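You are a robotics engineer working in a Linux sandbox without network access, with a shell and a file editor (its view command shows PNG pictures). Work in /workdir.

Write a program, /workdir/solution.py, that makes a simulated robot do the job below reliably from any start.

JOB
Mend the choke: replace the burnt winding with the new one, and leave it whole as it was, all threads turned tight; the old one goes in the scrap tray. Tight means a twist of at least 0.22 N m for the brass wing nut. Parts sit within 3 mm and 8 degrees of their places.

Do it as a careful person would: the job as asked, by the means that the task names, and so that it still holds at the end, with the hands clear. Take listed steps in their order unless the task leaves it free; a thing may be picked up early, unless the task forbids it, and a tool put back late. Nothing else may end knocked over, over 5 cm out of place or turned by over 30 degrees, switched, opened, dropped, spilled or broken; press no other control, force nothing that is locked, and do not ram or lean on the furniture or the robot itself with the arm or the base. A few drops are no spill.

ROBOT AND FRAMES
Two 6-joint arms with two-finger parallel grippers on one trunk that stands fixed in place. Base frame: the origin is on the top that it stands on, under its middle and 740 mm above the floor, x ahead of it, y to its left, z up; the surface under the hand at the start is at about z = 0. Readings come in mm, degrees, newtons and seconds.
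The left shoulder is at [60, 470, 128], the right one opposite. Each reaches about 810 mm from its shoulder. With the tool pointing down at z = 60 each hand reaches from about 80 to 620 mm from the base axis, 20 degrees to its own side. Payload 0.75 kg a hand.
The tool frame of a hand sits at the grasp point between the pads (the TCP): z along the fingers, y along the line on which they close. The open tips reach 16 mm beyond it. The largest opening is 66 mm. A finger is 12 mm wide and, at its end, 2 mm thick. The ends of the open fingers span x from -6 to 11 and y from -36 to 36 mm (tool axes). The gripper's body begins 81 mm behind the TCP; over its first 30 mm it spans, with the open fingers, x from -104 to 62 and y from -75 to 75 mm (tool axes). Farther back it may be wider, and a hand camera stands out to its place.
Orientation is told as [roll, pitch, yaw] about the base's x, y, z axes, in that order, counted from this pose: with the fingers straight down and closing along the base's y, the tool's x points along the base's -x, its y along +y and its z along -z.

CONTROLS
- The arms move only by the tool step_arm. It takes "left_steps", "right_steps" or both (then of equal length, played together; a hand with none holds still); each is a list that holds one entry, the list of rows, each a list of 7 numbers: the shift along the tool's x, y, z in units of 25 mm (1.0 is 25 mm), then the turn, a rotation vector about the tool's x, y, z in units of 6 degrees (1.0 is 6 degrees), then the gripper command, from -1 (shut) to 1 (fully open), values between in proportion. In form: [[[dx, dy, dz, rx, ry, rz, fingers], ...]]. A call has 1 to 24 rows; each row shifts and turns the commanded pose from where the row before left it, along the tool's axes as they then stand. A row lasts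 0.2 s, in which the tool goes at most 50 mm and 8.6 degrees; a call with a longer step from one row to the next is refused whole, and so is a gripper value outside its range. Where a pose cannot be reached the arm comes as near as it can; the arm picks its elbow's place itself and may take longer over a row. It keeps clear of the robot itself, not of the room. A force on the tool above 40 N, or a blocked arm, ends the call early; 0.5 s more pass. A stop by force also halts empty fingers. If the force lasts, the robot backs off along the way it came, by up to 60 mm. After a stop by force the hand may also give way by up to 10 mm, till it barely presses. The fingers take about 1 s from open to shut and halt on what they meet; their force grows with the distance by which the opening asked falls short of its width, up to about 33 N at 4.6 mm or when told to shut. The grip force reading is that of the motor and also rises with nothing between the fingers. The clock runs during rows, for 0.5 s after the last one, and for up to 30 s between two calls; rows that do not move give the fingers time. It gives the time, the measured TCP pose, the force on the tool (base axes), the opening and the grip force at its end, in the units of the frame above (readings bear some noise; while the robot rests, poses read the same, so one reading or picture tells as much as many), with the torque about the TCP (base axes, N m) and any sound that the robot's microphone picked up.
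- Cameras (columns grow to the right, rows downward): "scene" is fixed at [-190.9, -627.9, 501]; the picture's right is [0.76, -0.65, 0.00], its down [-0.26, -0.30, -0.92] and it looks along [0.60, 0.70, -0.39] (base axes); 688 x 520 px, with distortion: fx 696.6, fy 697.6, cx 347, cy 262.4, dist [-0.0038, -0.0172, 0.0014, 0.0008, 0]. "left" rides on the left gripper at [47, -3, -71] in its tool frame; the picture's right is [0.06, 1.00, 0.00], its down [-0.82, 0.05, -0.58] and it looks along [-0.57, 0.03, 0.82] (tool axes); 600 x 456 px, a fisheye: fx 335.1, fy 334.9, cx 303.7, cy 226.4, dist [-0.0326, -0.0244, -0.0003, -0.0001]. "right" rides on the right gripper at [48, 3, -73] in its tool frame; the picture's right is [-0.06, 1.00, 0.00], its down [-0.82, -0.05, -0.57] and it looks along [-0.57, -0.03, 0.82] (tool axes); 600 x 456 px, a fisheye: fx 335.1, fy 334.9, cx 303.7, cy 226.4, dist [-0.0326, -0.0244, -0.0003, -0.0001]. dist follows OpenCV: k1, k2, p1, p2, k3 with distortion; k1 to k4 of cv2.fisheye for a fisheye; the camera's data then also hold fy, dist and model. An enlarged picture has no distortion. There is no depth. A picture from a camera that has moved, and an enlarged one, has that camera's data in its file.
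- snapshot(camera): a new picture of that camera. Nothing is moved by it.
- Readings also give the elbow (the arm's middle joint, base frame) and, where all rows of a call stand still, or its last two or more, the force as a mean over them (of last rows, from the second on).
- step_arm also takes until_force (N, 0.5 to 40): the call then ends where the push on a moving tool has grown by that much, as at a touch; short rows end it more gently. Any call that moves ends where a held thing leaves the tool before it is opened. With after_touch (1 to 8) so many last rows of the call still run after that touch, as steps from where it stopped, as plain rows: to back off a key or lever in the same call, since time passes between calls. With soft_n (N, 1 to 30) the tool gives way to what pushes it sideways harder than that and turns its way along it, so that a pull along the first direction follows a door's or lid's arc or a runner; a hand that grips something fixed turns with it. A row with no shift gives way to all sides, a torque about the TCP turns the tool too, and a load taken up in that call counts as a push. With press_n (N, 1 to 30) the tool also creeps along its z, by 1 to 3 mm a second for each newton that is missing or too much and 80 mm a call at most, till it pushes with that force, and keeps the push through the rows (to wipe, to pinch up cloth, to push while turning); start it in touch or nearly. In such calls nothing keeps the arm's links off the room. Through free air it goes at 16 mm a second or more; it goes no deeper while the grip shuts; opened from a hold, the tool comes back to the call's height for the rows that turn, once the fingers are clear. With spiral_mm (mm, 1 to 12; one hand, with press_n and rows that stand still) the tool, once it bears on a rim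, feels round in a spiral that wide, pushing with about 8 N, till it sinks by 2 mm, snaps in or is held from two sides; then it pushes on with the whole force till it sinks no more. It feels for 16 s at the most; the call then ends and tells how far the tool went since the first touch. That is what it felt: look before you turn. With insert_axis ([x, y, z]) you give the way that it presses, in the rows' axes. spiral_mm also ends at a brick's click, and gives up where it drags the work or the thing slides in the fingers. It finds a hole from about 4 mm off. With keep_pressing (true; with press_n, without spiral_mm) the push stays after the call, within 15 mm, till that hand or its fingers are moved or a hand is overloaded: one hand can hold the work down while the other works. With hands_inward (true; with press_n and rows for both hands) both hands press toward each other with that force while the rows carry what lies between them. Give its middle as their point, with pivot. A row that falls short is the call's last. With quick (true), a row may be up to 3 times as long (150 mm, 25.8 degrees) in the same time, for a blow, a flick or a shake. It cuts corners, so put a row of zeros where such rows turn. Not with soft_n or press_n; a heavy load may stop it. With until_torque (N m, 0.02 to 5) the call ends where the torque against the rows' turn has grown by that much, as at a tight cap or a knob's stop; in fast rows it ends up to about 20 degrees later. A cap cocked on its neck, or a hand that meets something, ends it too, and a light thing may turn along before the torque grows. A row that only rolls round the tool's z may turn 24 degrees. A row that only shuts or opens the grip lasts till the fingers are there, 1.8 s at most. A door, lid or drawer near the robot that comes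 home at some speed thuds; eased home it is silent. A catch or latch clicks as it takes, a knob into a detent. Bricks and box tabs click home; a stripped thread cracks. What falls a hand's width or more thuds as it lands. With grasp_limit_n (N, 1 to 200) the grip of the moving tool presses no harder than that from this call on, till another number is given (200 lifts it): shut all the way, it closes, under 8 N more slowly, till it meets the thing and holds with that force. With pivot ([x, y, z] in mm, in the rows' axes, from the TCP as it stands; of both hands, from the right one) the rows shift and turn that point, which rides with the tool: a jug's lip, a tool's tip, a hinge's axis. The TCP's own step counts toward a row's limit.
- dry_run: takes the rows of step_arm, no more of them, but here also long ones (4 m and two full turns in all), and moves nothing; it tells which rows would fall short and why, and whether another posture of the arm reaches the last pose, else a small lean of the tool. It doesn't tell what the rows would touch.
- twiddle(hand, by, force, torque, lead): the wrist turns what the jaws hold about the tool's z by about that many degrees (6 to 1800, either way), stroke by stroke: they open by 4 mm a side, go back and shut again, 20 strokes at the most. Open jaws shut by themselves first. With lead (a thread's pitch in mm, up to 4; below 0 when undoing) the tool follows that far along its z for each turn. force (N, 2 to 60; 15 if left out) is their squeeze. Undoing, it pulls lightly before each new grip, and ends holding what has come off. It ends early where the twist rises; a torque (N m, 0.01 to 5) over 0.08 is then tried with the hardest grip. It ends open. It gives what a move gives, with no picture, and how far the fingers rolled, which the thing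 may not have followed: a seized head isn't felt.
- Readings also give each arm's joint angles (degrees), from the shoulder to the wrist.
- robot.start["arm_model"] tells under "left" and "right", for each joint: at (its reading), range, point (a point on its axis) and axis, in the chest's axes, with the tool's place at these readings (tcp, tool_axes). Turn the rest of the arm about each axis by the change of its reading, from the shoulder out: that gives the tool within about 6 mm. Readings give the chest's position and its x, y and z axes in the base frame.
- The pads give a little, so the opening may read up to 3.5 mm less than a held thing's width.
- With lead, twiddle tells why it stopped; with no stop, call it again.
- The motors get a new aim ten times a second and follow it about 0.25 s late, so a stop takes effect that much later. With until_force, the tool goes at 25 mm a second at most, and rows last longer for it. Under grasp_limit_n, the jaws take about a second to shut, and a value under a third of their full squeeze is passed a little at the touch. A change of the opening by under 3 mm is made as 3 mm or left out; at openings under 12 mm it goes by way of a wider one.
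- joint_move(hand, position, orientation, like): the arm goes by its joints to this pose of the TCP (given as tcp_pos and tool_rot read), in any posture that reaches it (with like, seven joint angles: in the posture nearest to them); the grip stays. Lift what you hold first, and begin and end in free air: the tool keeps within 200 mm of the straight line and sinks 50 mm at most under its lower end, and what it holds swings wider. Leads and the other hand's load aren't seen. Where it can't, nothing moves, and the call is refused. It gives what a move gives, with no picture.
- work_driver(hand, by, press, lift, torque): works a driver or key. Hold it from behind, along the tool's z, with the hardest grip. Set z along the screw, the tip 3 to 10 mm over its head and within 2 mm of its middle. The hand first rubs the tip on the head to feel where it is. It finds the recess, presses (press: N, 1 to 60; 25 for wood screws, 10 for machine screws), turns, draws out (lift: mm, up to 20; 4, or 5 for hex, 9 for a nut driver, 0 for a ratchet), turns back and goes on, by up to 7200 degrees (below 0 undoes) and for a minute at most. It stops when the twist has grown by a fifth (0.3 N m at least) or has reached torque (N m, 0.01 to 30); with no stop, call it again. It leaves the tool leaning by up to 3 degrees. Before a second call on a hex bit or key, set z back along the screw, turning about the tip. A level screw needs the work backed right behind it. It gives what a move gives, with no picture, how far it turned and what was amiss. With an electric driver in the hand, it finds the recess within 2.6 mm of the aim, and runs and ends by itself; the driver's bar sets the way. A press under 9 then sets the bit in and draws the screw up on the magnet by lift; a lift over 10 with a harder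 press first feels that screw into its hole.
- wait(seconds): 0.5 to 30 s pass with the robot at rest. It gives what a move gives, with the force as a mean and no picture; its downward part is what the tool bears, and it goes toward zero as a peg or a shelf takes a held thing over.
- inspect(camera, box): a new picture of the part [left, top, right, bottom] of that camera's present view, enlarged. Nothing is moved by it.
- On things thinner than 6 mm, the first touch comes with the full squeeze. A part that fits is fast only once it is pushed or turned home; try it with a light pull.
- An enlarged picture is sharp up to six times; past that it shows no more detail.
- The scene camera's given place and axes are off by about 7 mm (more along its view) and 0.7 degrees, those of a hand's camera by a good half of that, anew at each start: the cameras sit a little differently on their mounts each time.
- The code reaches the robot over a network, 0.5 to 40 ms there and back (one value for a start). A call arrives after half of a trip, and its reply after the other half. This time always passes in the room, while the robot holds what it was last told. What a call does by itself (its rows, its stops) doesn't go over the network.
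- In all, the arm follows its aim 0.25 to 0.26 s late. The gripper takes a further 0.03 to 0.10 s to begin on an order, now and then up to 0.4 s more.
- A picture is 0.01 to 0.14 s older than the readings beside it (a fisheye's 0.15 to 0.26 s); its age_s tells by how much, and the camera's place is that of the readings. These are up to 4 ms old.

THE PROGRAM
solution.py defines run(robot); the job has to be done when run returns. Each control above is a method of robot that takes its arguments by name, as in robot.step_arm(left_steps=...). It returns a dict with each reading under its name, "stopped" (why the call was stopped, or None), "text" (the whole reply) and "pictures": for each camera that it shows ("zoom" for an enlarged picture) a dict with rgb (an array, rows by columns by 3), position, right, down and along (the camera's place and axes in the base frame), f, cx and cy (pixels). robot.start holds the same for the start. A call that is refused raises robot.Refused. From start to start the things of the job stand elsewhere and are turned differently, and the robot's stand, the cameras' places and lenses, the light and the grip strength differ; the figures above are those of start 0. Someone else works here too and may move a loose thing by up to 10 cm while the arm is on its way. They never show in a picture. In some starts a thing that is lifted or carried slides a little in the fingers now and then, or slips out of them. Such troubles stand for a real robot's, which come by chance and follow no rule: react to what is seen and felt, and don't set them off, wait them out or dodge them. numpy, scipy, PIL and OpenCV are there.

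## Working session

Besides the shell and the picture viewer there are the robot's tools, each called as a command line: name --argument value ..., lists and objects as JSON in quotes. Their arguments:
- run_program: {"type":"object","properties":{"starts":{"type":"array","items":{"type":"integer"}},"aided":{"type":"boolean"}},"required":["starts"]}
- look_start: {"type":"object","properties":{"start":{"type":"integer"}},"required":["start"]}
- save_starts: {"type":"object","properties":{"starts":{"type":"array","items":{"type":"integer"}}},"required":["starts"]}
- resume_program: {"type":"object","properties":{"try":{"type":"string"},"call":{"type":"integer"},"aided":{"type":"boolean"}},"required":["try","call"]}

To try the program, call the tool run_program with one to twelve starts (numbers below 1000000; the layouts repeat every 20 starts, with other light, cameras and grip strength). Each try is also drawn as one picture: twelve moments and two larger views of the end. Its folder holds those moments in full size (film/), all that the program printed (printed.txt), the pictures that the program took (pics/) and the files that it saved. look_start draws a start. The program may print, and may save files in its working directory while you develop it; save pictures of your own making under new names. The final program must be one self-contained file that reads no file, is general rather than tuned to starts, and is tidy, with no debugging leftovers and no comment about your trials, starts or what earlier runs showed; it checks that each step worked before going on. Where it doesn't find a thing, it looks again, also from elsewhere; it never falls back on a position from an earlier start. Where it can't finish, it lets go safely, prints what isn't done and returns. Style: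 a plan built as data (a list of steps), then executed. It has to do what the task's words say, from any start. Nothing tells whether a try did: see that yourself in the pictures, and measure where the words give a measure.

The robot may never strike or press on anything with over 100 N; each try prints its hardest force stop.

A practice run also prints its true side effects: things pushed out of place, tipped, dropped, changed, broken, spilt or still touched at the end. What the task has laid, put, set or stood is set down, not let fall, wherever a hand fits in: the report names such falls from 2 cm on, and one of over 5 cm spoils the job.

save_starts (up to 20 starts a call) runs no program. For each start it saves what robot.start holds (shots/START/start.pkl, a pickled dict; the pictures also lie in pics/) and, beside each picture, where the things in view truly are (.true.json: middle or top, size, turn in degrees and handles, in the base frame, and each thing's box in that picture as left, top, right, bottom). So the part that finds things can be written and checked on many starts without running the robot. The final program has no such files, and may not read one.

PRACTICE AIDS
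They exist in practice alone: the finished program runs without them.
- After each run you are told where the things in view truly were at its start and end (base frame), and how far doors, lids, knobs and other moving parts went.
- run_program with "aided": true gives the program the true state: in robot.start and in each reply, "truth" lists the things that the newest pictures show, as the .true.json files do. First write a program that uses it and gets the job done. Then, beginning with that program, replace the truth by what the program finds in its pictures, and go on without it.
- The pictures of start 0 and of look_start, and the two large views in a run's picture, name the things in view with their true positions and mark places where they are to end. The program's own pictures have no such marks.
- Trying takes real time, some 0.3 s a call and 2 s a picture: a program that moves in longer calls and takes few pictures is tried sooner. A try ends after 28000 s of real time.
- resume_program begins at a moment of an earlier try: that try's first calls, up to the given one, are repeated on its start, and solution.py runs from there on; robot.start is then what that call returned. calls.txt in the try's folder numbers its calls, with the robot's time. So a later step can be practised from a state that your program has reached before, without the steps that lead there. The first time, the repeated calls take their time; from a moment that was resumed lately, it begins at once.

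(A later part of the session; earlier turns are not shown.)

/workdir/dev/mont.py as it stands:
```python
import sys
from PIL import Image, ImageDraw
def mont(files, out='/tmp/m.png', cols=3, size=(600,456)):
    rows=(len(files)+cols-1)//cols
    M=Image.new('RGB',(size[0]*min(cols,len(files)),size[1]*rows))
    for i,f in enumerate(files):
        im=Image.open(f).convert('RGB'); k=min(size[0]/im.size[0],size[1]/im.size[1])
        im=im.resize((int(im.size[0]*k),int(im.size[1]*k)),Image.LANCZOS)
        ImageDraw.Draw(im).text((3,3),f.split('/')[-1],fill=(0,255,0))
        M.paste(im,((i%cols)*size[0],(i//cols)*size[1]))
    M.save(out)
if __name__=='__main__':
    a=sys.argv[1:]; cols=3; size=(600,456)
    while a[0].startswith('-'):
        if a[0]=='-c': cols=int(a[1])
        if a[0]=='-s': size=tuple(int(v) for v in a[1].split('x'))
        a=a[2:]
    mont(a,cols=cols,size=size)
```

```bash
cd /workdir; cat dev/trouble.sh build.sh; cat dev/hooks*.py 2>/dev/null | head -80; ls dev; grep -n -E "STEP|AGAIN|THEFT|STOLEN|FLIP|examined|rummage|glance" runs/031_start134/log.txt | sed -n 1,140p | cut -c1-170
```

```text
#!/bin/bash
for d in /workdir/runs/$1_*; do echo "== ${d##*start}"; grep -E "AGAIN|left the tool|force on|Traceback|examined|^drag" $d/log.txt | sed 's/  */ /g; s/; the commanded.*//; s/ (the readings.*//' | cut -c1-130; done
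#!/bin/bash
# ./build.sh -> final solution.py (notes stripped); ./build.sh dev [tail...] -> with logging hooks
cd /workdir; cat src/*.py > lib.py
if [ -n "$1" ]; then shift; cat lib.py dev/hooks.py "$@" > solution.py; else grep -v '^ *note(' lib.py > solution.py; fi
python3 -m py_compile solution.py

# ======== dev hooks
import time, pickle
np.set_printoptions(precision=2, suppress=True, linewidth=200)
LOG = open('log.txt', 'w')
def log(*a):
    print(*a, file=LOG, flush=True)
def overlay(sight, items, blinds=(), name=None):
    ims = []
    for v in sight.views:
        im = v.image.clip(0,255).astype(np.uint8).copy()
        for k, (sh, T) in enumerate(items):
            P, H, W = sight.pieces(v, sh, T, list(blinds)+[(s,t,0) for s,t in items if t is not T])
            for a, b in zip(sight.pixels(v, apply(T, P-H*.4)), sight.pixels(v, apply(T, P+H*.4))):
                cv2.line(im, tuple((a*16).astype(int)), tuple((b*16).astype(int)), [(0,255,0),(0,255,255),(255,0,255)][min(k,2)], 1, cv2.LINE_AA, 4)
        ims.append(cv2.copyMakeBorder(im, 0, 600-im.shape[0], 0, 0, 0))
    im = np.hstack(ims)
    if name: cv2.imwrite(name, im[...,::-1])
    return im
_drive = Hand.drive
def drive(self, goals, speed=25.0, free=True):
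    q0 = self.q
    r = None
    try: _drive(self, goals, speed, free)
    except Again as e: r = e
    g = lambda a,b: gap(self.chain.forward(a)[0], self.chain.forward(b)[0])
    log('   drive', self.name[0], 't=%.0f'%self.reply['t'], 'mv', g(goals[-1],q0)[:3].round(1), 'miss', g(self.q,goals[-1]), 'dq', self.q-goals[-1], 'bias', self.bias, 'band', self.band, 'F', self.reply[self.name+'_force'], r or '')
    if r: raise r
Hand.drive = drive
CNT=[0]; CORE_T=[None]
def fmt(a):
    return '%.2f'%a if isinstance(a,(float,np.floating)) else a
def note(*a, sight=None, job=None, hand=None, part=None, fit=None, looks=None):
    a=[fmt(v) for v in a]
    if a[0]=='STEP': a+=['call',ROBOT[0].n,'t',ROBOT[0].t]
    if sight is not None:
        CNT[0]+=1; name='o%03d.jpg'%CNT[0]; a.append(name)
        tn={'left nut':'brass','right nut':'brass','left bush':'white','right bush':'white','bar':'clamp','yoke':'laminated','new winding':'winding','burnt winding':'burnt','tray':'scrap'}[part.name]
        c=apply(fit.T,part.shape.middle); core=[t for t in TRUTH[0] or [] if t['name']=='choke core']
        tr=[t for t in TRUTH[0] or [] if t['name'].startswith(tn) and 'centre' in t]
        if core: CORE_T[0]=pose(np.array(core[0]['centre'])*[1,1,0],yaw=-90+((core[0]['yaw']+180)%180-90))
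        if tr and CORE_T[0] is not None:
            c=apply(CORE_T[0]@inv(job.choke),c); t=min(tr,key=lambda t:norm(t['centre']-c)); a+=['err',(c-t['centre']).round(1),'ttilt',t['tilt']]
        overlay(sight,[(CORE,job.choke),(part.shape,fit.T)],job.blinds(hand,part,CORE),name)
        a+=['at',fit.T[:3,3].round(1),'yaw %.1f tilt %.1f'%(yaw_of(fit.T),tilt_of(fit.T))]
        if part.hand and part.grips: a+=['held',gap(inv(hand.tool())@fit.T,min((inv(g) for g in part.grips),key=lambda g:norm(gap(inv(hand.tool())@fit.T,g)[3:])))]
        DATA.append(dict(name=name,part=part.name,T=fit.T,camera=sight.camera,choke=job.choke,tool=hand.tool(),opening=hand.opening,held=bool(part.hand),hand=hand.name,
            things={p.name:p.where() for p in job.parts.values() if not p.lost},truth=TRUTH[0],call=ROBOT[0].n,pics=[v.raw for v in sight.views]))
        if looks: DATA[-1]['looks']=[dict(camera=s.camera,pics=[v.raw for v in s.views],tool=b[0][1]) for s,b in looks]
    log(*a)
DATA=[]; CALLS=[]; TRUTH=[None]; ROBOT=[None]
_vinit=View.__init__
def vinit(self,picture):
    _vinit(self,picture); self.raw={k:(cv2.imencode('.jpg',v,[cv2.IMWRITE_JPEG_QUALITY,97,cv2.IMWRITE_JPEG_SAMPLING_FACTOR,cv2.IMWRITE_JPEG_SAMPLING_FACTOR_444])[1] if k=='rgb' else v) for k,v in picture.items()}
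View.__init__=vinit
class Counter:
    def __init__(s,robot): s.r=robot; s.start=robot.start; s.n=0; s.t=0; ROBOT[0]=s; s.Refused=robot.Refused
    def __getattr__(s,k):
        f=getattr(s.r,k)
        def g(**kw):
            s.n+=1; r=f(**kw); CALLS.append((k,kw,{a:b for a,b in r.items() if a not in('pictures','text')})); s.t=r.get('t',0) or s.t
            if r.get('truth'): TRUTH[0]=r['truth']
            if r.get('stopped') or 'sound' in r['text'].lower() or 'heard' in r['text'].lower(): log('  !!',s.n,k,r['stopped'],'|',' '.join(l for l in r['text'].split('\n') if not l.startswith(('left_','right_','chest')))[:400])
            return r
        return g

_run=run
def run(robot):
    import traceback
    try: _run(Counter(robot))
    except Exception:
        log(traceback.format_exc()); print(traceback.format_exc()[-300:])
    log('END call',ROBOT[0].n,'t',ROBOT[0].t)
    pickle.dump(DATA,open('data.pkl','wb')); pickle.dump(CALLS,open('calls.pkl','wb'))
alarms.py
arm1.py
base.py
data.py
drops.py
ed.py
geofit.py
hooks.py
jumps.py
kin.py
lint.py
model.py
mont.py
pickerr.py
plan.py
plot.py
show.sh
slide.py
slides.py
stack.py
t1.py
t10.py
t11.py
t12.py
t13.py
t2.py
t20.py
t21.py
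t22.py
t3.py
t4.py
t5.py
t6.py
t7.py
t8.py
t9.py
thefts.py
track.py
trouble.sh
vis.py
1:STEP survey call 0 t 0
36:STEP undo left nut call 21 t 39.3
120:STEP park left nut call 117 t 193.2
133:STEP park left bush call 128 t 208.8
157:STEP undo right nut call 151 t 239.9
233:STEP park right nut call 240 t 389.2
246:STEP park right bush call 251 t 404.9
269:STEP park bar call 274 t 436.3
295:STEP park yoke call 300 t 475.5
324:STEP scrap burnt winding call 330 t 518.9
352:STEP seat new winding call 357 t 565.2
353:FLIPPED
359:  glance new winding 0.70 403.66 [-0.11 -0.09  4.8  -0.21 -0.07  0.02]
360:  glance new winding 0.48 395.64 [ 0.01 -0.03 -0.03 -0.04 -0.02 -0.  ]
361:AGAIN the new winding lies another way
364:STEP seat new winding call 365 t 582.4
369:  glance new winding 0.55 428.88 [-0.07 -0.18  4.37 -1.19 -0.04 -0.02]
370:  glance new winding 0.72 427.57 [-0.    0.    0.01  0.   -0.    0.  ]
375:  glance new winding 0.57 412.79 [-0.11 -0.26  4.53 -0.88 -0.05  0.  ]
376:  glance new winding 0.72 407.41 [ 0.    0.    0.    0.   -0.01  0.  ]
426:THEFT new winding 170
459:STOLEN new winding [442.  81.   0.] from [321.  30.  26.]
460:STEP seat yoke call 449 t 692.2
465:  glance yoke 0.80 188.41 [-8.87  7.13  0.36 -0.12  0.01 -0.43]
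466:  glance yoke 0.82 200.19 [-0.01 -0.03  0.02 -0.08  0.01 -0.  ]
470:  glance yoke 0.83 181.81 [-8.79  7.57  0.31 -0.14  0.   -0.37]
471:  glance yoke 0.86 193.14 [ 0.   -0.01  0.01 -0.02  0.02  0.  ]
488:  glance new winding 0.41 29.84 [-1.51 -2.14  1.78  0.34 -0.29  0.94]
495:  rummage [0.94 0.86 0.83 0.78] [[445.  83.  28.]
505:  examined new winding 0.75 0.75 o085.jpg err [5.3 2.7 2.2] ttilt 0 at [452.9  83.8   2.9] yaw 180.0 tilt 15.0
506:AGAIN the new winding has left its place
509:STEP seat new winding call 490 t 759.7
526:  glance new winding 0.48 338.57 [ 1.29  1.68 -5.19 -0.31 -0.2   0.08]
527:  glance new winding 0.56 351.21 [-0.01  0.24  0.04  0.3   0.06 -0.09]
532:  glance new winding 0.49 369.44 [ 0.78  1.46 -3.37  0.78  0.54  0.35]
533:  glance new winding 0.59 393.27 [ 0.01 -0.03  0.05 -0.03  0.04 -0.08]
704:AGAIN the new winding does not go in
707:STEP seat new winding call 657 t 968.0
830:AGAIN the left hand is held up
835:STEP seat new winding call 765 t 1103.3
924:AGAIN the choke is not seen at its place
927:STEP seat new winding call 844 t 1200.9
941:AGAIN the choke is not seen at its place
944:STEP seat new winding call 859 t 1225.9
958:AGAIN the choke is not seen at its place
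963:STEP seat new winding call 876 t 1255.5
975:AGAIN something is in the way of the new winding
980:STEP seat new winding call 890 t 1292.5
995:  glance new winding 0.47 407.29 [-0.2  -1.36 -2.97  0.25  1.06 -0.08]
996:  glance new winding 0.53 418.62 [ 0.01  0.14 -0.03  0.18  0.    0.06]
1002:  glance new winding 0.48 379.30 [-0.05 -1.46 -3.23  0.36 -0.83  0.06]
1003:  glance new winding 0.54 398.43 [ 0.01 -0.09 -0.03 -0.19 -0.   -0.02]
1048:AGAIN the choke is not seen at its place
1051:STEP seat new winding call 949 t 1387.7
1183:AGAIN the new winding does not go in
1186:STEP seat new winding call 1055 t 1510.7
1205:  glance new winding 0.76 417.52 [-0.2  -0.11  4.44 -0.43  0.07 -0.02]
1206:  glance new winding 0.54 413.64 [-0.    0.01 -0.03  0.02  0.02  0.01]
1207:AGAIN the new winding lies another way
1210:STEP seat new winding call 1074 t 1543.3
1215:  glance new winding 0.56 418.40 [-0.12 -0.19  4.54 -0.98  0.   -0.05]
1216:  glance new winding 0.76 414.34 [-0.   -0.03  0.01 -0.04  0.01 -0.01]
1288:STEP seat yoke call 1144 t 1633.2
1293:  glance yoke 0.84 184.42 [-8.91  7.16  0.16 -0.12 -0.   -0.44]
1294:  glance yoke 0.86 196.47 [ 0.01  0.03 -0.02  0.08 -0.02  0.  ]
1298:  glance yoke 0.86 182.74 [-8.74  7.5   0.27 -0.07  0.   -0.44]
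1299:  glance yoke 0.88 195.06 [ 0.    0.02 -0.    0.05  0.01  0.  ]
1313:  glance new winding 0.69 31.69 [ 0.25 -0.01 -0.14 -0.05 -0.    0.22]
1331:THEFT yoke 167
1355:STOLEN yoke [434.  96.   1.] from [321.  30.  74.]
1356:STEP seat bar call 1203 t 1707.6
1377:  glance yoke 0.67 20.98 [-0.01  1.35 -0.13 -0.25  0.01  0.22]
1447:  rummage [1.89 1.77 1.67 1.62] [[436.  96.  16.]
1457:  examined yoke 0.76 0.76 o202.jpg err [-1.1  2.3 23.9] ttilt 0 at [443.   98.   36.1] yaw -91.8 tilt 96.6
1458:AGAIN the yoke has left its place
1461:STEP seat yoke call 1291 t 1828.0
1491:  glance yoke 0.71 169.60 [ 0.66 -0.22 -8.57 -1.13  0.63 -0.01]
1492:  glance yoke 0.62 160.57 [-0.09  0.63  0.07 -0.08 -0.01  0.41]
1493:AGAIN the yoke lies another way
1496:STEP seat yoke call 1324 t 1874.6
1501:  glance yoke 0.82 249.94 [-8.14  8.43  0.87  1.86  0.02 -0.04]
1502:  glance yoke 0.81 254.87 [ 0.03  0.01 -0.1  -0.02 -0.11 -0.01]
1506:  glance yoke 0.84 184.19 [-8.91  7.59  0.27 -0.21 -0.   -0.26]
1507:  glance yoke 0.87 195.83 [-0.   -0.02 -0.   -0.05 -0.01 -0.  ]
1518:  glance new winding 0.65 32.86 [ 0.1  -0.04 -0.4  -0.05 -0.14  0.32]
1532:STEP seat bar call 1354 t 1907.1
1558:  glance yoke 0.74 22.73 [ 0.    0.17 -0.02 -0.03 -0.   -0.13]
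1651:STEP check new winding call 1456 t 2025.4
1655:  glance new winding 0.74 111.10 [-0.22  0.19  0.23 -0.13  0.37 -0.07]
1656:STEP seat left bush call 1460 t 2030.6
1657:THEFT bar 130
1689:STOLEN bar [431. 150.   1.] from [321.  31.  96.]
1710:  glance bar 0.35 135.96 [-0.47  0.21  2.55 -0.16  0.48 -0.13]
1717:  rummage [1.61 1.37 1.37] [[431. 151.   5.]
1726:  examined bar 0.90 0.90 o245.jpg err [1.2 0.5 2.8] ttilt 0 at [433.7 150.6   3.3] yaw -92.1 tilt 6.4
1727:AGAIN the bar has left its place
1730:STEP seat bar call 1528 t 2132.5
1768:  glance yoke 0.00 0.00 [0. 0. 0. 0. 0. 0.]
1896:STEP check new winding call 1670 t 2302.7
1900:  glance new winding 0.74 108.77 [-0.49  0.25  0.16 -0.11  0.46  0.04]
1901:STEP seat left bush call 1674 t 2307.6
1919:  glance bar 0.83 140.87 [ 0.52 -0.33  0.05  0.01  0.63 -0.11]
1943:THEFT left bush 270
1968:STOLEN left bush [337. 241.   1.] from [323. 117. 105.]
1969:STEP seat left nut call 1733 t 2378.4
1990:  glance left bush 0.20 47.39 [-0.39  2.    0.31 -0.41 -0.05 -0.03]
1997:  rummage [1.77 1.76 1.76 1.76] [[337. 245.   4.]
2007:  examined left bush 0.79 0.79 o286.jpg err [0.4 0.4 3.9] ttilt 0 at [337.5 243.7   4.4] yaw -52.8 tilt 0.6
2008:AGAIN the left bush has left its place
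2011:STEP seat left bush call 1770 t 2438.2
2043:  glance bar 0.84 140.87 [ 0.61 -0.53  0.3   0.09  0.51 -0.29]
2087:STEP seat left nut call 1838 t 2518.8
2102:  glance left bush 0.75 47.89 [ 0.38 -0.22  0.72  0.1   0.13 -0.  ]
2122:STEP run_down left nut call 1869 t 2554.1
2171:STEP seat right bush call 1928 t 2645.8
2192:  glance bar 0.86 137.41 [ 0.05 -0.07  0.12  0.15 -0.45 -0.41]
2212:STEP seat right nut call 1966 t 2692.6
2230:  glance right bush 0.79 45.45 [-0.53 -0.05  0.25  0.07 -0.17 -0.03]
2257:THEFT right nut 232
2281:STOLEN right nut [ 430. -101.    2.] from [317. -55. 121.]
2282:STEP run_down right nut call 2028 t 2763.7
2286:AGAIN the right nut is not seen at its place
2297:  rummage [2.07 1.94 1.92 1.91] [[ 430. -102.   11.]
2307:  examined right nut 0.76 0.76 o338.jpg err [-0.2  1.5  3.4] ttilt 0 at [ 430.4 -100.5    3.7] yaw -91.8 tilt 1.0
2308:STEP seat right nut call 2053 t 2815.7
2326:  glance right bush 0.80 47.04 [-0.54 -0.18  0.33  0.12 -0.13 -0.03]
2351:STEP run_down right nut call 2092 t 2861.0
2403:STEP snug right nut call 2153 t 2957.6
2447:STEP tighten left nut call 2203 t 3052.9
2491:STEP tighten right nut call 2252 t 3141.5
2520:STEP tighten left nut call 2281 t 3185.2
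2536:STEP check new winding burnt winding call 2298 t 3213.2
2537:THEFT burnt winding 139
2543:  glance burnt winding 0.54 388.67 [-1.42  1.48 -3.65  0.04 -0.09 -0.14]
2544:  glance burnt winding 0.77 409.20 [ 0.  0.  0.  0. -0.  0.]
2565:STOLEN burnt winding [ 239. -240.    1.] from [ 370. -239.    3.]
2570:  glance new winding 0.74 109.95 [-0.18  0.27  0.19 -0.04  0.36 -0.06]
2571:  glance burnt winding 0.23 58.51 [-0.55  1.51  0.03 -0.24  0.03 -0.51]
2576:  glance burnt winding 0.05 228.75 [-0.27  2.52  2.97 -0.5   0.31 -1.49]
2580:  glance burnt winding 0.07 232.70 [0.5  0.01 2.35 0.32 0.76 0.46]
```

```bash
cd /workdir; sed -n 486,560p runs/031_start134/log.txt | grep -v "   drive" | cut -c1-230; python3 dev/mont.py -c 2 -s 800x400 runs/031_start134/o085.jpg runs/031_start134/o087.jpg runs/031_start134/o088.jpg runs/031_start134/o089.jpg runs/031_start134/o091.jpg runs/031_start134/o093.jpg
```

```text
  locate 0.78 115.69 [ 0.17 -0.37  1.33 -0.17  0.31  0.12]
  see yoke 0.89 197.71 [ 0.03  0.02  0.08 -0.07 -0.09 -0.02] o084.jpg err [0.6 0.3 0.1] ttilt 1 at [322.5  29.9  94.1] yaw -92.0 tilt 1.2 held [ 0.32  0.06  0.52 -0.13 -0.08 -0.22]
  glance new winding 0.41 29.84 [-1.51 -2.14  1.78  0.34 -0.29  0.94]
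  locate 0.71 71.38 [-0.55 -0.29 -0.39  0.26 -0.08 -0.22]
  locate 0.71 152.79 [-0.1  -0.53 -0.44 -0.1  -0.09 -0.13]
  locate 0.71 21.22 [-0.45  0.41  0.11  0.08  0.02  0.09]
  rummage [0.94 0.86 0.83 0.78] [[445.  83.  28.]
 [449.  81.  30.]
 [444.  81.  39.]
 [453.  84.  22.]]
  locate 0.73 220.91 [ 0.04  0.2  -1.09 -0.17 -0.08 -0.05]
  locate 0.70 66.51 [-0.08  0.04  0.61  0.12  0.    0.19]
  locate 0.72 148.73 [-0.14  0.67  0.41 -0.16  0.07  0.06]
  examined new winding 0.75 0.75 o085.jpg err [5.3 2.7 2.2] ttilt 0 at [452.9  83.8   2.9] yaw 180.0 tilt 15.0
AGAIN the new winding has left its place
  locate 0.75 76.30 [ 0.24 -0.4   0.25  0.14  0.05 -0.2 ]
STEP seat new winding call 490 t 759.7
move yoke left [475. 210.   0.] -58.82 slant 0.00 lean 0.38 0.16
  locate 0.66 74.55 [ 0.97  0.76  1.7   0.02 -0.15 -0.14]
  see yoke 0.91 198.11 [-0.02 -0.02  0.11  0.09 -0.01  0.03] o086.jpg err [-0.9  0.8  0.5] ttilt 1 at [472.2 211.4  49.5] yaw -58.8 tilt 0.3 held [ 0.3   0.03  0.63 -0.04 -0.1  -0.2 ]
  lowered -1.00 [ 1.08 -1.44  0.89 -0.1  -0.26 -0.13]
  lowered -1.00 [ 1.36 -1.82  0.77 -0.29 -0.33 -0.04]
  locate 0.82 16.39 [-0.45  0.35 -0.01  0.03  0.06 -0.15]
  see yoke 0.88 196.55 [0.31 0.24 0.25 0.11 0.65 0.05] o087.jpg err [0.1 0.2 1.2] ttilt 0 at [477.1 207.8   1.2] yaw -58.8 tilt 0.3
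move new winding left [320.82  30.76  26.  ] -91.96 slant 0.00 lean 15.04 0.00
  locate 0.00 0.00 [0. 0. 0. 0. 0. 0.]
  see new winding 0.55 351.16 [  6.87  -1.72 -12.33  -0.88  -0.96  -1.83] o088.jpg err [12.2  1.2 -7.6] ttilt 0 at [460.2  81.5  -6.7] yaw 178.4 tilt 16.0
  glance new winding 0.48 338.57 [ 1.29  1.68 -5.19 -0.31 -0.2   0.08]
  glance new winding 0.56 351.21 [-0.01  0.24  0.04  0.3   0.06 -0.09]
  locate 0.00 0.00 [0. 0. 0. 0. 0. 0.]
  see new winding 0.59 393.33 [-0.89 -0.47  0.69 -0.07 -0.01  0.09] o089.jpg err [11.4  0.7 -6.9] ttilt 0 at [459.3  81.   -6. ] yaw 178.5 tilt 16.0
  glance new winding 0.49 369.44 [ 0.78  1.46 -3.37  0.78  0.54  0.35]
  glance new winding 0.59 393.27 [ 0.01 -0.03  0.05 -0.03  0.04 -0.08]
  locate 0.00 0.00 [0. 0. 0. 0. 0. 0.]
  see new winding 0.46 458.31 [-3.57 -0.11  2.83 -0.12  7.4  -0.19] o090.jpg err [ 7.8  0.4 -4.1] ttilt 0 at [452.8  80.9  -3.8] yaw 178.4 tilt 8.6
  shut 42.80
  locate 0.00 0.00 [0. 0. 0. 0. 0. 0.]
  see new winding 0.51 393.68 [ 1.24  0.1  -0.47  0.49 -0.99  0.11] o091.jpg err [ 6.2  0.8 -3.9] ttilt 0 at [451.5  79.9  11.4] yaw 178.3 tilt 9.4 held [-0.06 -0.09 -0.13  0.48 -1.19  0.06]
  locate 0.78 193.74 [ 0.96 -1.69  0.19  0.5   0.15  0.22]
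  see new winding 0.51 394.56 [-0.71 -0.04  0.46  0.25  1.42  0.19] o092.jpg err [-0.6  5.9 -6.6] ttilt 10 at [320.4  30.9  78.4] yaw -92.5 tilt 2.0 held [ 0.17 -0.28  0.26  0.73  0.23  0.24]
  line up [-0.45  0.11 -0.62 -1.96 -0.37 -0.49]
  locate 0.76 193.95 [ 0.63  0.41 -0.54 -0.2  -0.11 -0.01]
  see new winding 0.51 397.01 [ 0.04  0.   -0.21 -0.04 -0.02 -0.01] o093.jpg err [-1.1  6.5 -5.4] ttilt 8 at [320.8  31.3  79.6] yaw -92.0 tilt 0.2 held [ 0.2  -0.26  0.04  0.69  0.21  0.23]
```

View /tmp/m.png

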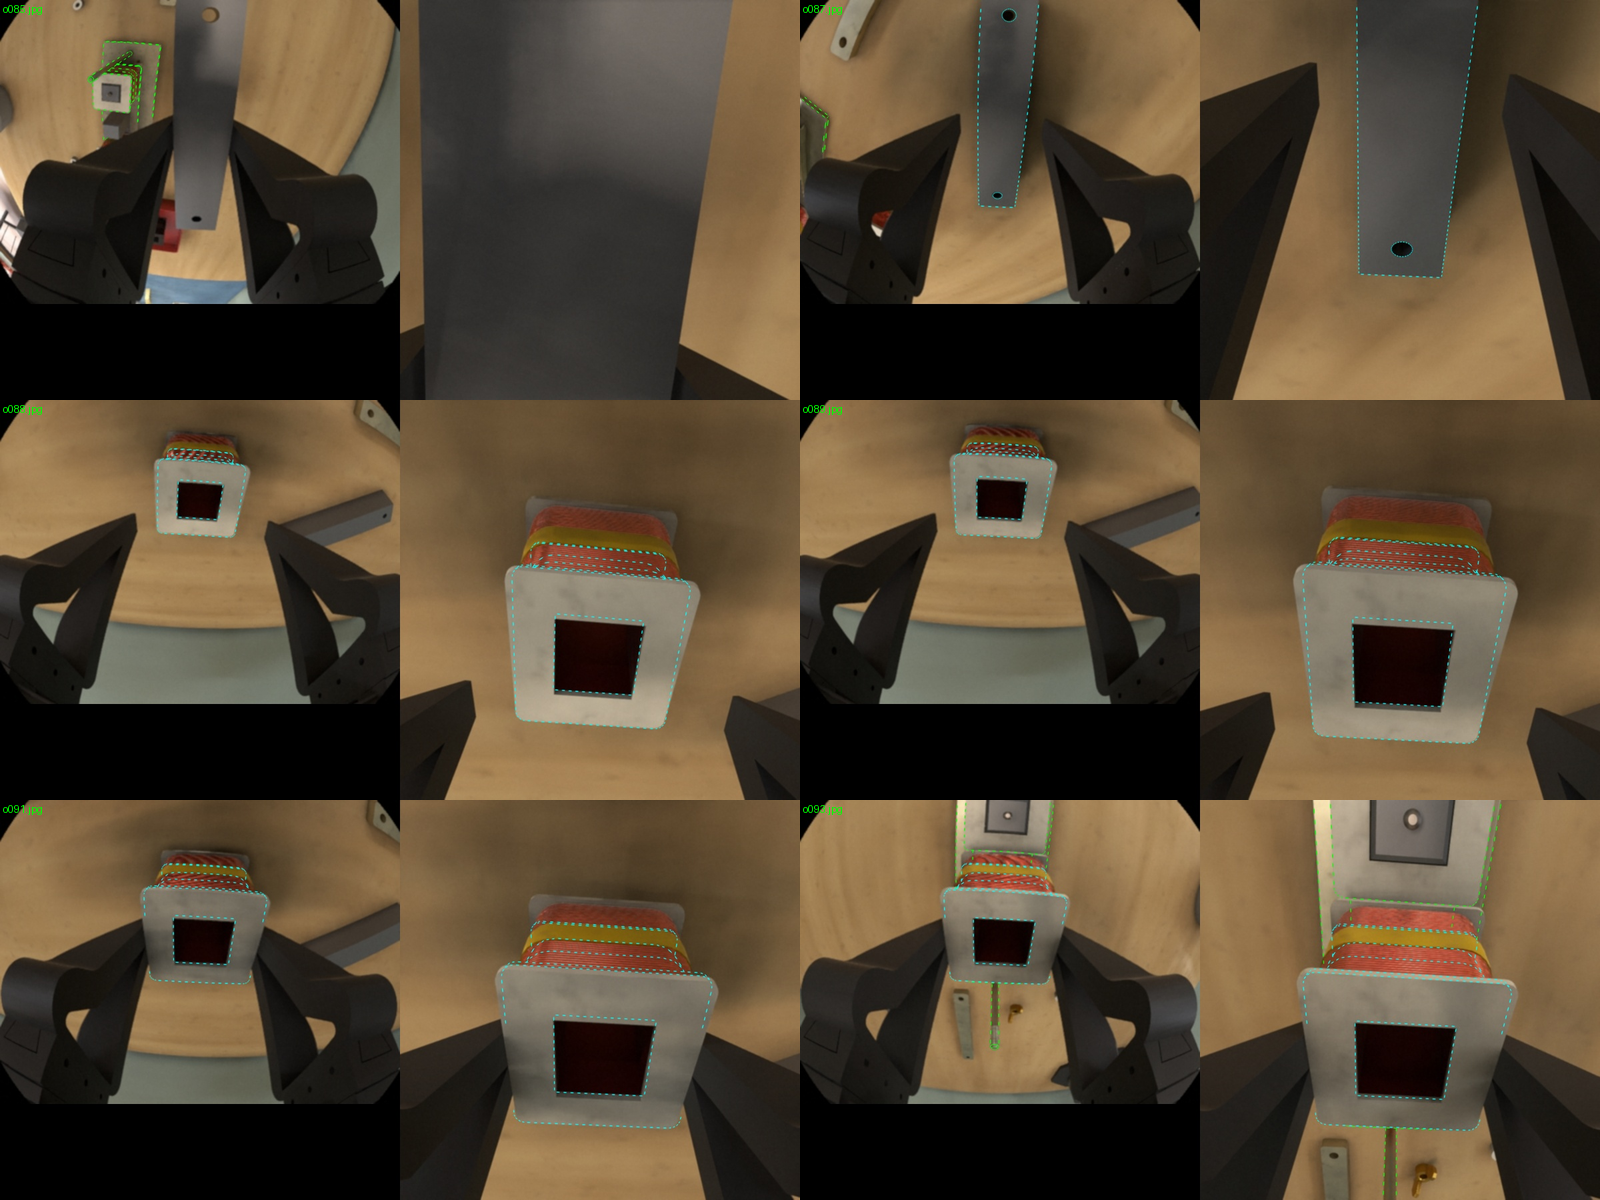

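```bash
cd /workdir; n=$(grep -n "STOLEN left bush" runs/031_start192/log.txt | cut -d: -f1); sed -n "$n,\$p" runs/031_start192/log.txt | grep -v "   drive" | head -120 | cut -c1-170 | awk '/locate/{c++; if(c%1==0) printf "[L %s %s] ", $2,$3; next} {print}'; grep -n "" runs/031_start192/calls.txt | sed -n '1,3p'
```

```text
STOLEN left bush [235. 104.   2.] from [355.  48. 105.]
STEP seat left nut call 1201 t 1726.9
move left nut left [355.27  47.25 120.3 ] -91.74 slant 0.00 lean 0.16 0.00
[L 0.88 9.40]   see left nut 0.72 166.20 [ 0.88 -0.19  1.31 -0.16  0.23  0.04] o216.jpg err [-1.7  0.7  2.9] ttilt 0 at [324.6 149.    3.2] yaw -116.1 tilt 0.4
[L 0.78 16.46]   see left nut 0.72 180.98 [ 0.06 -0.52 -0.68 -0.06  0.1   0.11] o217.jpg err [-2.2  0.9  2.3] ttilt 0 at [324.1 149.2   2.6] yaw -116.0 tilt 0.5
  shut 32.70
[L 0.00 0.00]   see left nut 0.73 166.65 [-0.61 -0.16  0.7   0.2   0.5   0.3 ] o218.jpg err [-0.8  0.4  1.9] ttilt 0 at [324.5 149.7  16.2] yaw -116.2 tilt 0.8 held [-0.72 -0.04  0.92 
[L 0.72 421.32]   see left nut 0.75 167.58 [-0.   -0.01  0.   -0.03 -0.02  0.03] o219.jpg err [-0.3  0.   0.8] ttilt 2 at [356.2  49.1 140.1] yaw -91.8 tilt 1.3 held [-0.73 -0.04  0.92  
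  glance left bush 0.25 48.51 [-1.1   0.62 -0.51 -0.23 -0.1  -0.01]
[L 0.67 128.11] [L 0.74 202.37] [L 0.73 127.34]   rummage [0.91 0.9  0.89 0.89] [[321.  29.  17.]
 [322.  30.  17.]
 [321.  31.  16.]
 [322.  30.  12.]]
[L 0.77 138.91] [L 0.78 174.69] [L 0.72 139.86]   examined left bush 0.40 0.36 o220.jpg err [ 82.2 -71.6   7.5] ttilt 0 at [320.3  28.7  13.4] yaw -98.9 tilt 101.4
[L 0.71 130.04] [L 0.75 199.19] [L 0.73 134.99]   examined left bush 0.26 0.26 o221.jpg err [121.  -51.7 104.9] ttilt 0 at [355.2  47.5 105.4] yaw -91.6 tilt 0.5
[L 0.70 139.60] [L 0.72 48.66] [L 0.74 147.86] [L 0.73 139.18] [L 0.68 97.97] [L 0.79 151.91] [L 0.75 145.00] [L 0.76 189.72] [L 0.73 175.29] [L 0.79 150.81] [L 0.70 162.99] [L 0.76 53.31] [L 0.62 146.34] [L 0.73 161.93] [L 0.81 10.19] [L 0.75 138.71] [L 0.68 108.81] [L 0.71 32.94] [L 0.76 68.61] [L 0.00 0.00]   rummage [3.43 3.39 3.38 3.38] [[322.  32.  15.]
 [321.  31.  13.]
 [322.  31.  13.]
 [323.  30.  15.]]
[L 0.72 137.13] [L 0.77 177.82] [L 0.73 135.79]   rummage [1.14 1.13 1.13 1.12] [[321.  31.  16.]
 [321.  30.  17.]
 [321.  29.  17.]
 [321.  29.  19.]]
[L 0.75 138.56] [L 0.77 175.94] [L 0.72 137.14]   examined left bush 0.30 0.30 o222.jpg err [121.  -52.  104.5] ttilt 0 at [355.3  47.2 105. ] yaw -91.7 tilt 0.0
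[L 0.76 137.42] [L 0.77 178.71] [L 0.72 139.84]   rummage [1.14 1.13 1.13 1.12] [[321.  30.  20.]
 [322.  29.  13.]
 [321.  31.  16.]
 [322.  29.  13.]]
[L 0.77 141.35] [L 0.78 175.02] [L 0.73 131.10]   examined left bush 0.30 0.30 o223.jpg err [121.  -52.  104.5] ttilt 0 at [355.3  47.2 105. ] yaw -91.7 tilt 0.0
[L 0.73 138.64] [L 0.77 173.56] [L 0.72 136.85]   rummage [1.12 1.11 1.09 1.06] [[326.  41.  15.]
 [327.  43.  12.]
 [321.  30.  17.]
 [320.  29.  13.]]
[L 0.74 130.90] [L 0.75 189.21] [L 0.69 135.31]   examined left bush 0.41 0.41 o224.jpg err [ 82.7 -70.9   9.9] ttilt 0 at [320.9  29.4  15.7] yaw -99.6 tilt 100.5
[L 0.74 142.63] [L 0.75 179.58] [L 0.71 139.59]   rummage [1.09 1.08 1.07 1.06] [[321.  28.  17.]
 [321.  30.  17.]
 [321.  26.  17.]
 [322.  30.  13.]]
[L 0.74 139.32] [L 0.77 173.26] [L 0.70 139.43]   examined left bush 0.32 0.32 o225.jpg err [121.  -52.  104.5] ttilt 0 at [355.3  47.2 105. ] yaw -91.7 tilt 0.0
[L 0.75 399.71]   see left nut 0.75 167.50 [-0.05  0.01  0.04  0.12 -0.08 -0.05] o226.jpg err [-0.6 -0.2  1.2] ttilt 1 at [355.6  45.9 131.5] yaw -91.8 tilt 0.6 held [-0.8  -0.05  0.96  
  line up [ 0.38 -1.31 -0.48 -0.54 -0.33 -0.08]
[L 0.78 400.87]   see left nut 0.76 167.51 [-0.01 -0.   -0.01 -0.01  0.09  0.  ] o227.jpg err [-0.3 -0.4  0.1] ttilt 0 at [355.9  46.8 130.4] yaw -91.6 tilt 0.1 held [-0.79 -0.05  0.96  
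  line up [ 0.67 -0.42 -1.55  0.03  0.04  0.13]
[L 0.76 408.54]   see left nut 0.75 167.51 [ 0.01  0.01  0.01 -0.04 -0.12 -0.01] o228.jpg err [-0.1  0.3  0.6] ttilt 0 at [355.2  47.5 131.9] yaw -91.6 tilt 0.1 held [-0.8  -0.03  0.97  
  line up [-0.1   0.26 -0.15  0.01 -0.08  0.18]
  lowered 120.30 [ 0.11 -0.26  0.03 -0.1   0.04  0.21]
[L 0.74 399.82]   see left nut 0.69 166.01 [ 0.11 -0.6   0.31 -0.17  0.17  0.19] o229.jpg err [-0.6 -0.1  0.4] ttilt 0 at [354.7  47.2 120.7] yaw -91.4 tilt 0.2
STEP run_down left nut call 1366 t 2067.7
[L 0.75 430.67]   see left nut 0.72 164.80 [ 0.03 -0.59 -0.09 -0.32  0.15 -0.07] o230.jpg err [-0.5 -0.1  0.4] ttilt 0 at [354.7  47.2 120.7] yaw -91.5 tilt 0.4
  shut 32.70
  stroke 180.00 179.59 -128.37 32.70 [0.28 0.23 0.02] 120.16
[L 0.76 230.42]   see left nut 0.76 69.53 [-0.23  0.11 -0.14  0.08 -0.12 -0.05] o231.jpg err [-0.1 -0.3 -0.3] ttilt 0 at [355.2  47.  120. ] yaw 88.9 tilt 0.1
  shut 32.70
  stroke 180.00 179.51 -128.00 32.70 [0.26 0.2  0.03] 119.51
[L 0.76 228.99]   see left nut 0.76 69.18 [ 0.24 -0.06  0.3  -0.08  0.1  -0.56] o232.jpg err [-0.  -0.3  0.5] ttilt 0 at [355.2  47.  119.8] yaw -91.2 tilt 0.1
  shut 32.70
1:1 0.1 s snapshot
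2:2 0.1 s inspect
3:3 0.4 s snapshot
```

```bash
cd /workdir; cat src/d_arm.py
```

```text
# ---------------------------------------------------------------- the arms

JOINTS = [0, 1, 3, 4, 5, 6]             # the third of the seven readings belongs to no joint
ROW = np.array([25, 25, 25, 6, 6, 6.0])
OPEN = 66.0
TIPS, WRIST = np.array([0, 0, 16.0]), np.array([0, 0, -200.0])
HUB = pose([300, 0, 100])               # the point about which small errors of pose are reckoned


class Chain:
    """An arm's kinematics as its motors tell them."""

    def __init__(self, model, chest):
        self.zero = np.array(model['at'])[JOINTS]
        self.points = np.array(model['point'])[JOINTS] + chest
        self.axes = np.array(model['axis'])[JOINTS]
        self.axes /= norm(self.axes, axis=1)[:, None]
        self.tool = rigid(pose(np.array(model['tcp']) + chest, np.array(model['tool_axes']).T))
        self.low, self.high = np.array(model['range'])[JOINTS].T + [[2], [-2]]
        self.low[1:3] = -21.0, 11.0     # keep the elbow bent, and off the wall behind it

    def forward(self, q):
        """The tool's pose and its Jacobian."""
        R, t, axes, points = np.eye(3), np.zeros(3), [], []
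        for step, axis, point in zip(turn(self.axes * (q - self.zero)[:, None]), self.axes, self.points):
            axes.append(R @ axis)
            points.append(R @ point + t)
            R, t = R @ step, t + R @ (point - step @ point)
        T = pose(t, R) @ self.tool
        return T, np.vstack([np.radians(np.cross(axes, T[:3, 3] - np.array(points)).T), np.array(axes).T])

    def forearm(self, q):
        """Points under the forearm."""
        waist, shoulder = turn(self.axes[:2] * (q - self.zero)[:2, None])
        a, b, c = self.points[:3]
        elbow = waist @ (shoulder @ (c - b) + b - a) + a
        return np.linspace(elbow, apply(self.forward(q)[0], WRIST), 20) - [0, 0, 35]

    def inverse(self, T, q):
        """The joint angles near q that put the tool at T, or None."""
        if norm(apply(T, WRIST) - self.points[1]) > 615:
            return None
        for _ in range(40):
            now, J = self.forward(q)
            step = np.linalg.solve(J, gap(T, now))
            q = q + step * min(1.0, 25 / (abs(step).max() + 1e-9))
            q[2] = max(q[2], 4.0)
            if abs(step).max() < 1e-3:
                q[5] = (q[5] + 180) % 360 - 180
                return q if (q >= self.low).all() and (q <= self.high).all() else None
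        return None


class Errors:
    """A Kalman filter on how both tools truly stand against the readings.  Its state: the shift of the
    robot against the choke, and for each arm its joints' offsets, its foot's shift and its tool's shift."""

    def __init__(self):
        arm = [1.2, 1.2, 1.0, 3.0, 2.5, 3.0] + [3, 3, 5, 1.2, 0.8, 0.4] + [0.3, 0.3, 0.3, 0.2, 0.2, 0.2]
        self.x, self.P = np.zeros(42), spread(15, 15, 1, 0.1, 0.1, 4, *arm, *arm)

    def terms(self, arm):
        joints, foot, tool = self.x[6 + 18 * arm:24 + 18 * arm].reshape(3, 6)
        return HUB @ twist(self.x[:6] + foot) @ inv(HUB), joints, twist(tool)

    def sensitivity(self, arm, T, J):
        H, S = np.zeros((6, 42)), lever(T[:3, 3] - HUB[:3, 3])
        H[:, :6] = S
        H[:, 6 + 18 * arm:24 + 18 * arm] = np.hstack([J, S, np.kron(np.eye(2), T[:3, :3])])
        return H

    def loosen(self, arm, T, mm, degrees):
        S, foot = lever(HUB[:3, 3] - T[:3, 3]), slice(12 + 18 * arm, 18 + 18 * arm)
        self.P[foot, foot] += S @ spread(mm, mm, 1.5 * mm, degrees, degrees, degrees) @ S.T

    def update(self, H, miss, noise):
        gain = self.P @ H.T @ np.linalg.inv(H @ self.P @ H.T + noise)
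        self.x, self.P = self.x + gain @ miss, self.P - gain @ H @ self.P


class Hand:
    """One arm.  Each joint stands still until its command leads it by more than a friction band, and it
    sags: so a move leads the joints by that band and ends with the command back in the band's middle."""

    BAND = np.array([0.12, 1.0, 0.37, 0.14, 0.17, 0.13])
    SAG = np.array([0, 0.23, 0.04, 0, 0, 0])            # degrees for each mm that a degree lifts the tool
    SAG_PER_KG = np.array([0, 0.25, 0.1, 0.1, 0.1, 0])
    SAG_DOUBT = np.array([0.3, 1, 0.8, 0.4, 0.6, 0.3])

    def __init__(self, robot, name, errors):
        self.robot, self.name, self.errors = robot, name, errors
        self.index, self.side = (0, 1) if name == 'left' else (1, -1)
        self.chain = Chain(robot.start['arm_model'][name], np.array(robot.start['chest position']))
        self.band, self.bias = self.BAND, np.array([0, 0.65, 0, 0, 0, 0])
        self.unsure = spread(0.5, 0.5, 0.5, 0.1, 0.1, 0.1, *(0.2 * self.SAG_DOUBT), *(0.1 * self.BAND + 0.02))
        self.load, self.grip, self.part, self.resting = 0.0, 1.0, None, False
        self.mount, self.seen_from = None, None
        self.read(robot.start)
        self.command = self.chain.forward(self.q - [0, 0.75, 0, 0, 0, 0])[0]

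    def read(self, reply):
        name = self.name
        self.told = pose(reply[name + '_tcp_pos'],
                         Rotation.from_euler('xyz', reply[name + '_tool_rot'], degrees=True).as_matrix() @ DOWN)
        q = np.array(reply[name + '_joint angles'])[JOINTS]
        T, J = self.chain.forward(q)
        w = np.array([10, 10, 10, 20, 20, 20.0])
        self.q = q + np.linalg.lstsq(np.vstack([J * w[:, None], 25 * np.eye(6)]),
                                     np.r_[w * gap(self.told, T), np.zeros(6)], rcond=None)[0]
        self.opening = reply[name + '_gripper_width']
        self.torque = np.array(reply[name + '_wrist_torque'])
        self.reply = reply

    def tool(self, q=None):
        """Where the tool truly is."""
        foot, joints, tool = self.errors.terms(self.index)
        return foot @ self.chain.forward((self.q if q is None else q) + joints)[0] @ tool

    def solve(self, T, near=None):
        """The readings at which the tool truly is at T, or None."""
        foot, joints, tool = self.errors.terms(self.index)
        q = self.chain.inverse(inv(foot) @ T @ inv(tool), (self.q if near is None else near) + joints)
        if q is None or (q - joints < self.chain.low).any() or (q - joints > self.chain.high).any():
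            return None
        return q - joints

    def ease(self, T):
        """The pose, leant about the finger tips toward the shoulder if the arm would else be stretched."""
        tips, shoulder = apply(T, TIPS), apply(self.errors.terms(self.index)[0], self.chain.points[1])
        axis = np.cross(shoulder - tips, T[:3, 2])
        lean = np.clip((norm(apply(T, WRIST) - shoulder) - 589) / 3.3, 0, 8)
        return pose(tips, turn(axis / norm(axis) * lean)) @ pose(-tips) @ T

    def posture(self, T):
        q = self.solve(T)
        if q is None:
            raise Again(f'the {self.name} hand cannot reach its place')
        return q

    def slack(self, q):
        """By how much the command has to differ from q for the joints to rest there without strain."""
        stretch = min(1.2, 1 / math.sin(math.radians(min(q[2], 90))) - 1) * np.array([0, 0, 0.6, 0, -0.35, 0])
        return self.bias + stretch + (self.SAG + self.load * self.SAG_PER_KG) * self.chain.forward(q)[1][2]

    def send(self, rows, **options):
        """Plays the rows; tells why they were stopped, or None."""
        for i in range(0, len(rows), 24):
            part = [[float(v) for v in row] for row in rows[i:i + 24]]
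            self.read(self.robot.step_arm(**{self.name + '_steps': [part]}, **options))
            if self.reply['stopped']:
                S = lever(HUB[:3, 3] - self.told[:3, 3])
                self.command = self.told
                self.unsure[:6, :6] += S @ spread(1.5, 1.5, 2.5, 0.4, 0.4, 1.2) @ S.T
                return self.reply['stopped']
            for row in part:
                self.command = self.command @ twist(row[:6] * ROW)
        return None

    def rows(self, commands):
        """The rows that take the command through these joint angles, gently to the first of them."""
        rows, last = [], self.command
        for q in commands:
            goal = self.chain.forward(q)[0]
            whole = gap(goal, last)
            count = math.ceil(max(norm(whole[:3]) / (48 if rows else 14), norm(whole[3:]) / 8.4, 0.1))
            for left in range(count, 0, -1):
                step = inv(last) @ goal
                d = np.r_[step[:3, 3], rotation_vector(step[:3, :3])] / left
                rows.append([*(d / ROW), self.grip])
                last = last @ twist(d)
        return rows

    def line(self, start, goal, speed):
        """Joint angles along the straight line between two postures, with a gentle start and end."""
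        A, B = self.chain.forward(start)[0], self.chain.forward(goal)[0]
        effort = max(norm(gap(A, B)[:3]) / speed, abs(goal - start)[[0, 3, 4, 5]].max() / 6.5)
        if effort > 2:
            pace = np.r_[0.3, 0.7, np.ones(math.ceil(effort - 2)), 0.6, 0.3, 0.1]
        else:
            pace = np.ones(math.ceil(effort * 1.5 + 1e-9))
        path = []
        for f in np.cumsum(pace)[:-1] / pace.sum():
            q = start + f * (goal - start)
            R = self.chain.forward(q)[0][:3, :3]
            axis = A[:3, 2] + f * (B[:3, 2] - A[:3, 2])
            R = turn(np.degrees(np.cross(R[:, 2], axis / norm(axis)))) @ R
            exact = self.chain.inverse(pose(A[:3, 3] + f * (B[:3, 3] - A[:3, 3]), R), q)
            path.append(q if exact is None else exact)
        return path + [goal]

    def drive(self, goals, speed=25.0, free=True):
        """Goes straight from posture to posture.  In free air it learns the bands from where it stops."""
        start, path = self.q, [self.q]
        for goal in goals:
            path += self.line(path[-1], goal, speed)
        goal, way, commands = path[-1], np.zeros(6), []
        for before, q in zip(path, path[1:]):
            way = np.where(abs(q - before) > 0.004, np.sign(q - before), way)
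            way[abs(np.array(path) - start).max(0) < 0.035] = 0
            commands.append(q + self.slack(q) + way * self.band)
        stopped = self.send(self.rows(commands + [commands[-1]] * 2 + [goal + self.slack(goal)]))
        if stopped:
            raise Again(f'the {self.name} hand was stopped')
        if free and way.any():
            self.learn(start, goal, way)

    def learn(self, start, goal, way):
        """Shares a move's miss out between the command's offset, the joints' sag and their bands."""
        (T, J), moved = self.chain.forward(goal), way != 0
        K, travel = np.linalg.inv(J), norm(gap(T, self.chain.forward(start)[0])[:3])
        short = goal - self.q
        short += 0.5 * way * np.minimum(abs(short), 0.2 * self.band + 0.03) * ((self.q - start) * way < 0.02)
        self.unsure[6:, 6:] += spread(*(self.SAG_DOUBT * min(0.2, 0.03 + 0.002 * travel)), *(0.015 * self.BAND))
        H = np.hstack([-K @ lever(T[:3, 3] - HUB[:3, 3]), np.eye(6), np.diag(way)])[moved]
        noise = K @ spread(0.35, 0.35, 0.35, 0.06, 0.06, 0.06) @ K.T + np.eye(6) * min(0.25, 0.05 + 0.003 * travel) ** 2
        gain = self.unsure @ H.T @ np.linalg.inv(H @ self.unsure @ H.T + noise[moved][:, moved])
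        offset, bias, band = (gain @ short[moved].clip(-2.5, 2.5)).reshape(3, 6)
        self.command = HUB @ twist(offset) @ inv(HUB) @ self.command
        self.bias, self.band = self.bias + bias, (self.band + band).clip(0.6 * self.BAND, 1.5 * self.BAND)
        self.unsure -= gain @ H @ self.unsure

    def settle(self, T, tolerance=0.4, speed=12.0, free=True, tries=6):
        """Goes to T in a straight line and corrects till the readings agree; tells whether they do."""
        goal, learnt, misses = self.posture(T), (self.bias, self.band), []
        for attempt in range(tries + 1):
            miss, height = gap(self.tool(), T), 2.5 * tolerance + (1.0 if goal[2] < 45 and attempt > 2 else 0.0)
            if norm(miss[:2]) < tolerance and abs(miss[2]) < height and norm(miss[3:]) < 0.2 + 0.5 * tolerance:
                return True
            misses.append(miss[:3])
            if free and attempt > 3 and norm(miss[:3]) > 1.8 and norm(np.ptp(misses[-4:], axis=0)) < 0.6:
                self.bias, self.band = learnt
                raise Again(f'the {self.name} hand is held up')
            if attempt < tries:
                self.drive([goal], speed, free)
        return False

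    def fingers(self, opening):
        grip = min(1.0, opening / OPEN * 2 - 1)
        if grip != self.grip or abs(self.opening - opening) > 2:
            self.grip = grip
            self.send([[0] * 6 + [grip]] * 2)

    def relax(self):
        """Takes the strain off the joints where they stand."""
        self.send(self.rows([self.q + self.slack(self.q)] * 2))

    def roll(self, by, opening, pace=22.5, **options):
        """Sets the fingers, then turns the last joint alone."""
        self.grip = opening / OPEN * 2 - 1
        count = math.ceil(abs(by) / pace + 1e-9)
        still = [0] * 6 + [self.grip]
        return self.send([still] + [[0, 0, 0, 0, 0, by / count / 6, self.grip]] * count + [still] * 2, **options)

    def look(self):
        view = View(self.robot.snapshot(camera=self.name)['pictures'][self.name])
        if self.mount is None:
            self.mount = inv(self.told) @ view.told
        return Sight(view, self.tool() @ self.mount)

    def zoom(self, sight, point, size):
        """Adds an enlarged picture of what lies within size / 2 of the point."""
        wide = sight.views[0]
        side = int(np.clip(size / norm(point - sight.camera[:3, 3]) * wide.f[0], 100, 330))
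        corner = np.clip(sight.pixels(wide, point) - side / 2, 0, wide.size - side).astype(int).tolist()
        reply = self.robot.inspect(camera=self.name, box=corner + [corner[0] + side, corner[1] + side])
        sight.views.append(View(reply['pictures']['zoom']))

    def blind(self):
        return gripper_shape(round(self.opening)), self.tool(), 1.2

    def find_mount(self):
        """Finds how the camera truly sits, from the outline of the open fingers; tells whether it did."""
        sight, tool = self.look(), self.tool()
        self.zoom(sight, tool[:3, 3], 80)
        outline = gripper_shape(self.opening)
        bare = Shape([prism(rectangle(1, 1), 900, 901, 0)], [outline.edges])
        fit = sight.fit(bare, tool, pose(sight.camera[:3, 3]), spread(4, 4, 4, 0.3, 0.3, 0.3), searches=3)
        note('mount', fit.score, fit.offset)
        if fit.score > 0.7:
            self.mount = inv(fit.T) @ sight.camera
        return fit.score > 0.7
```

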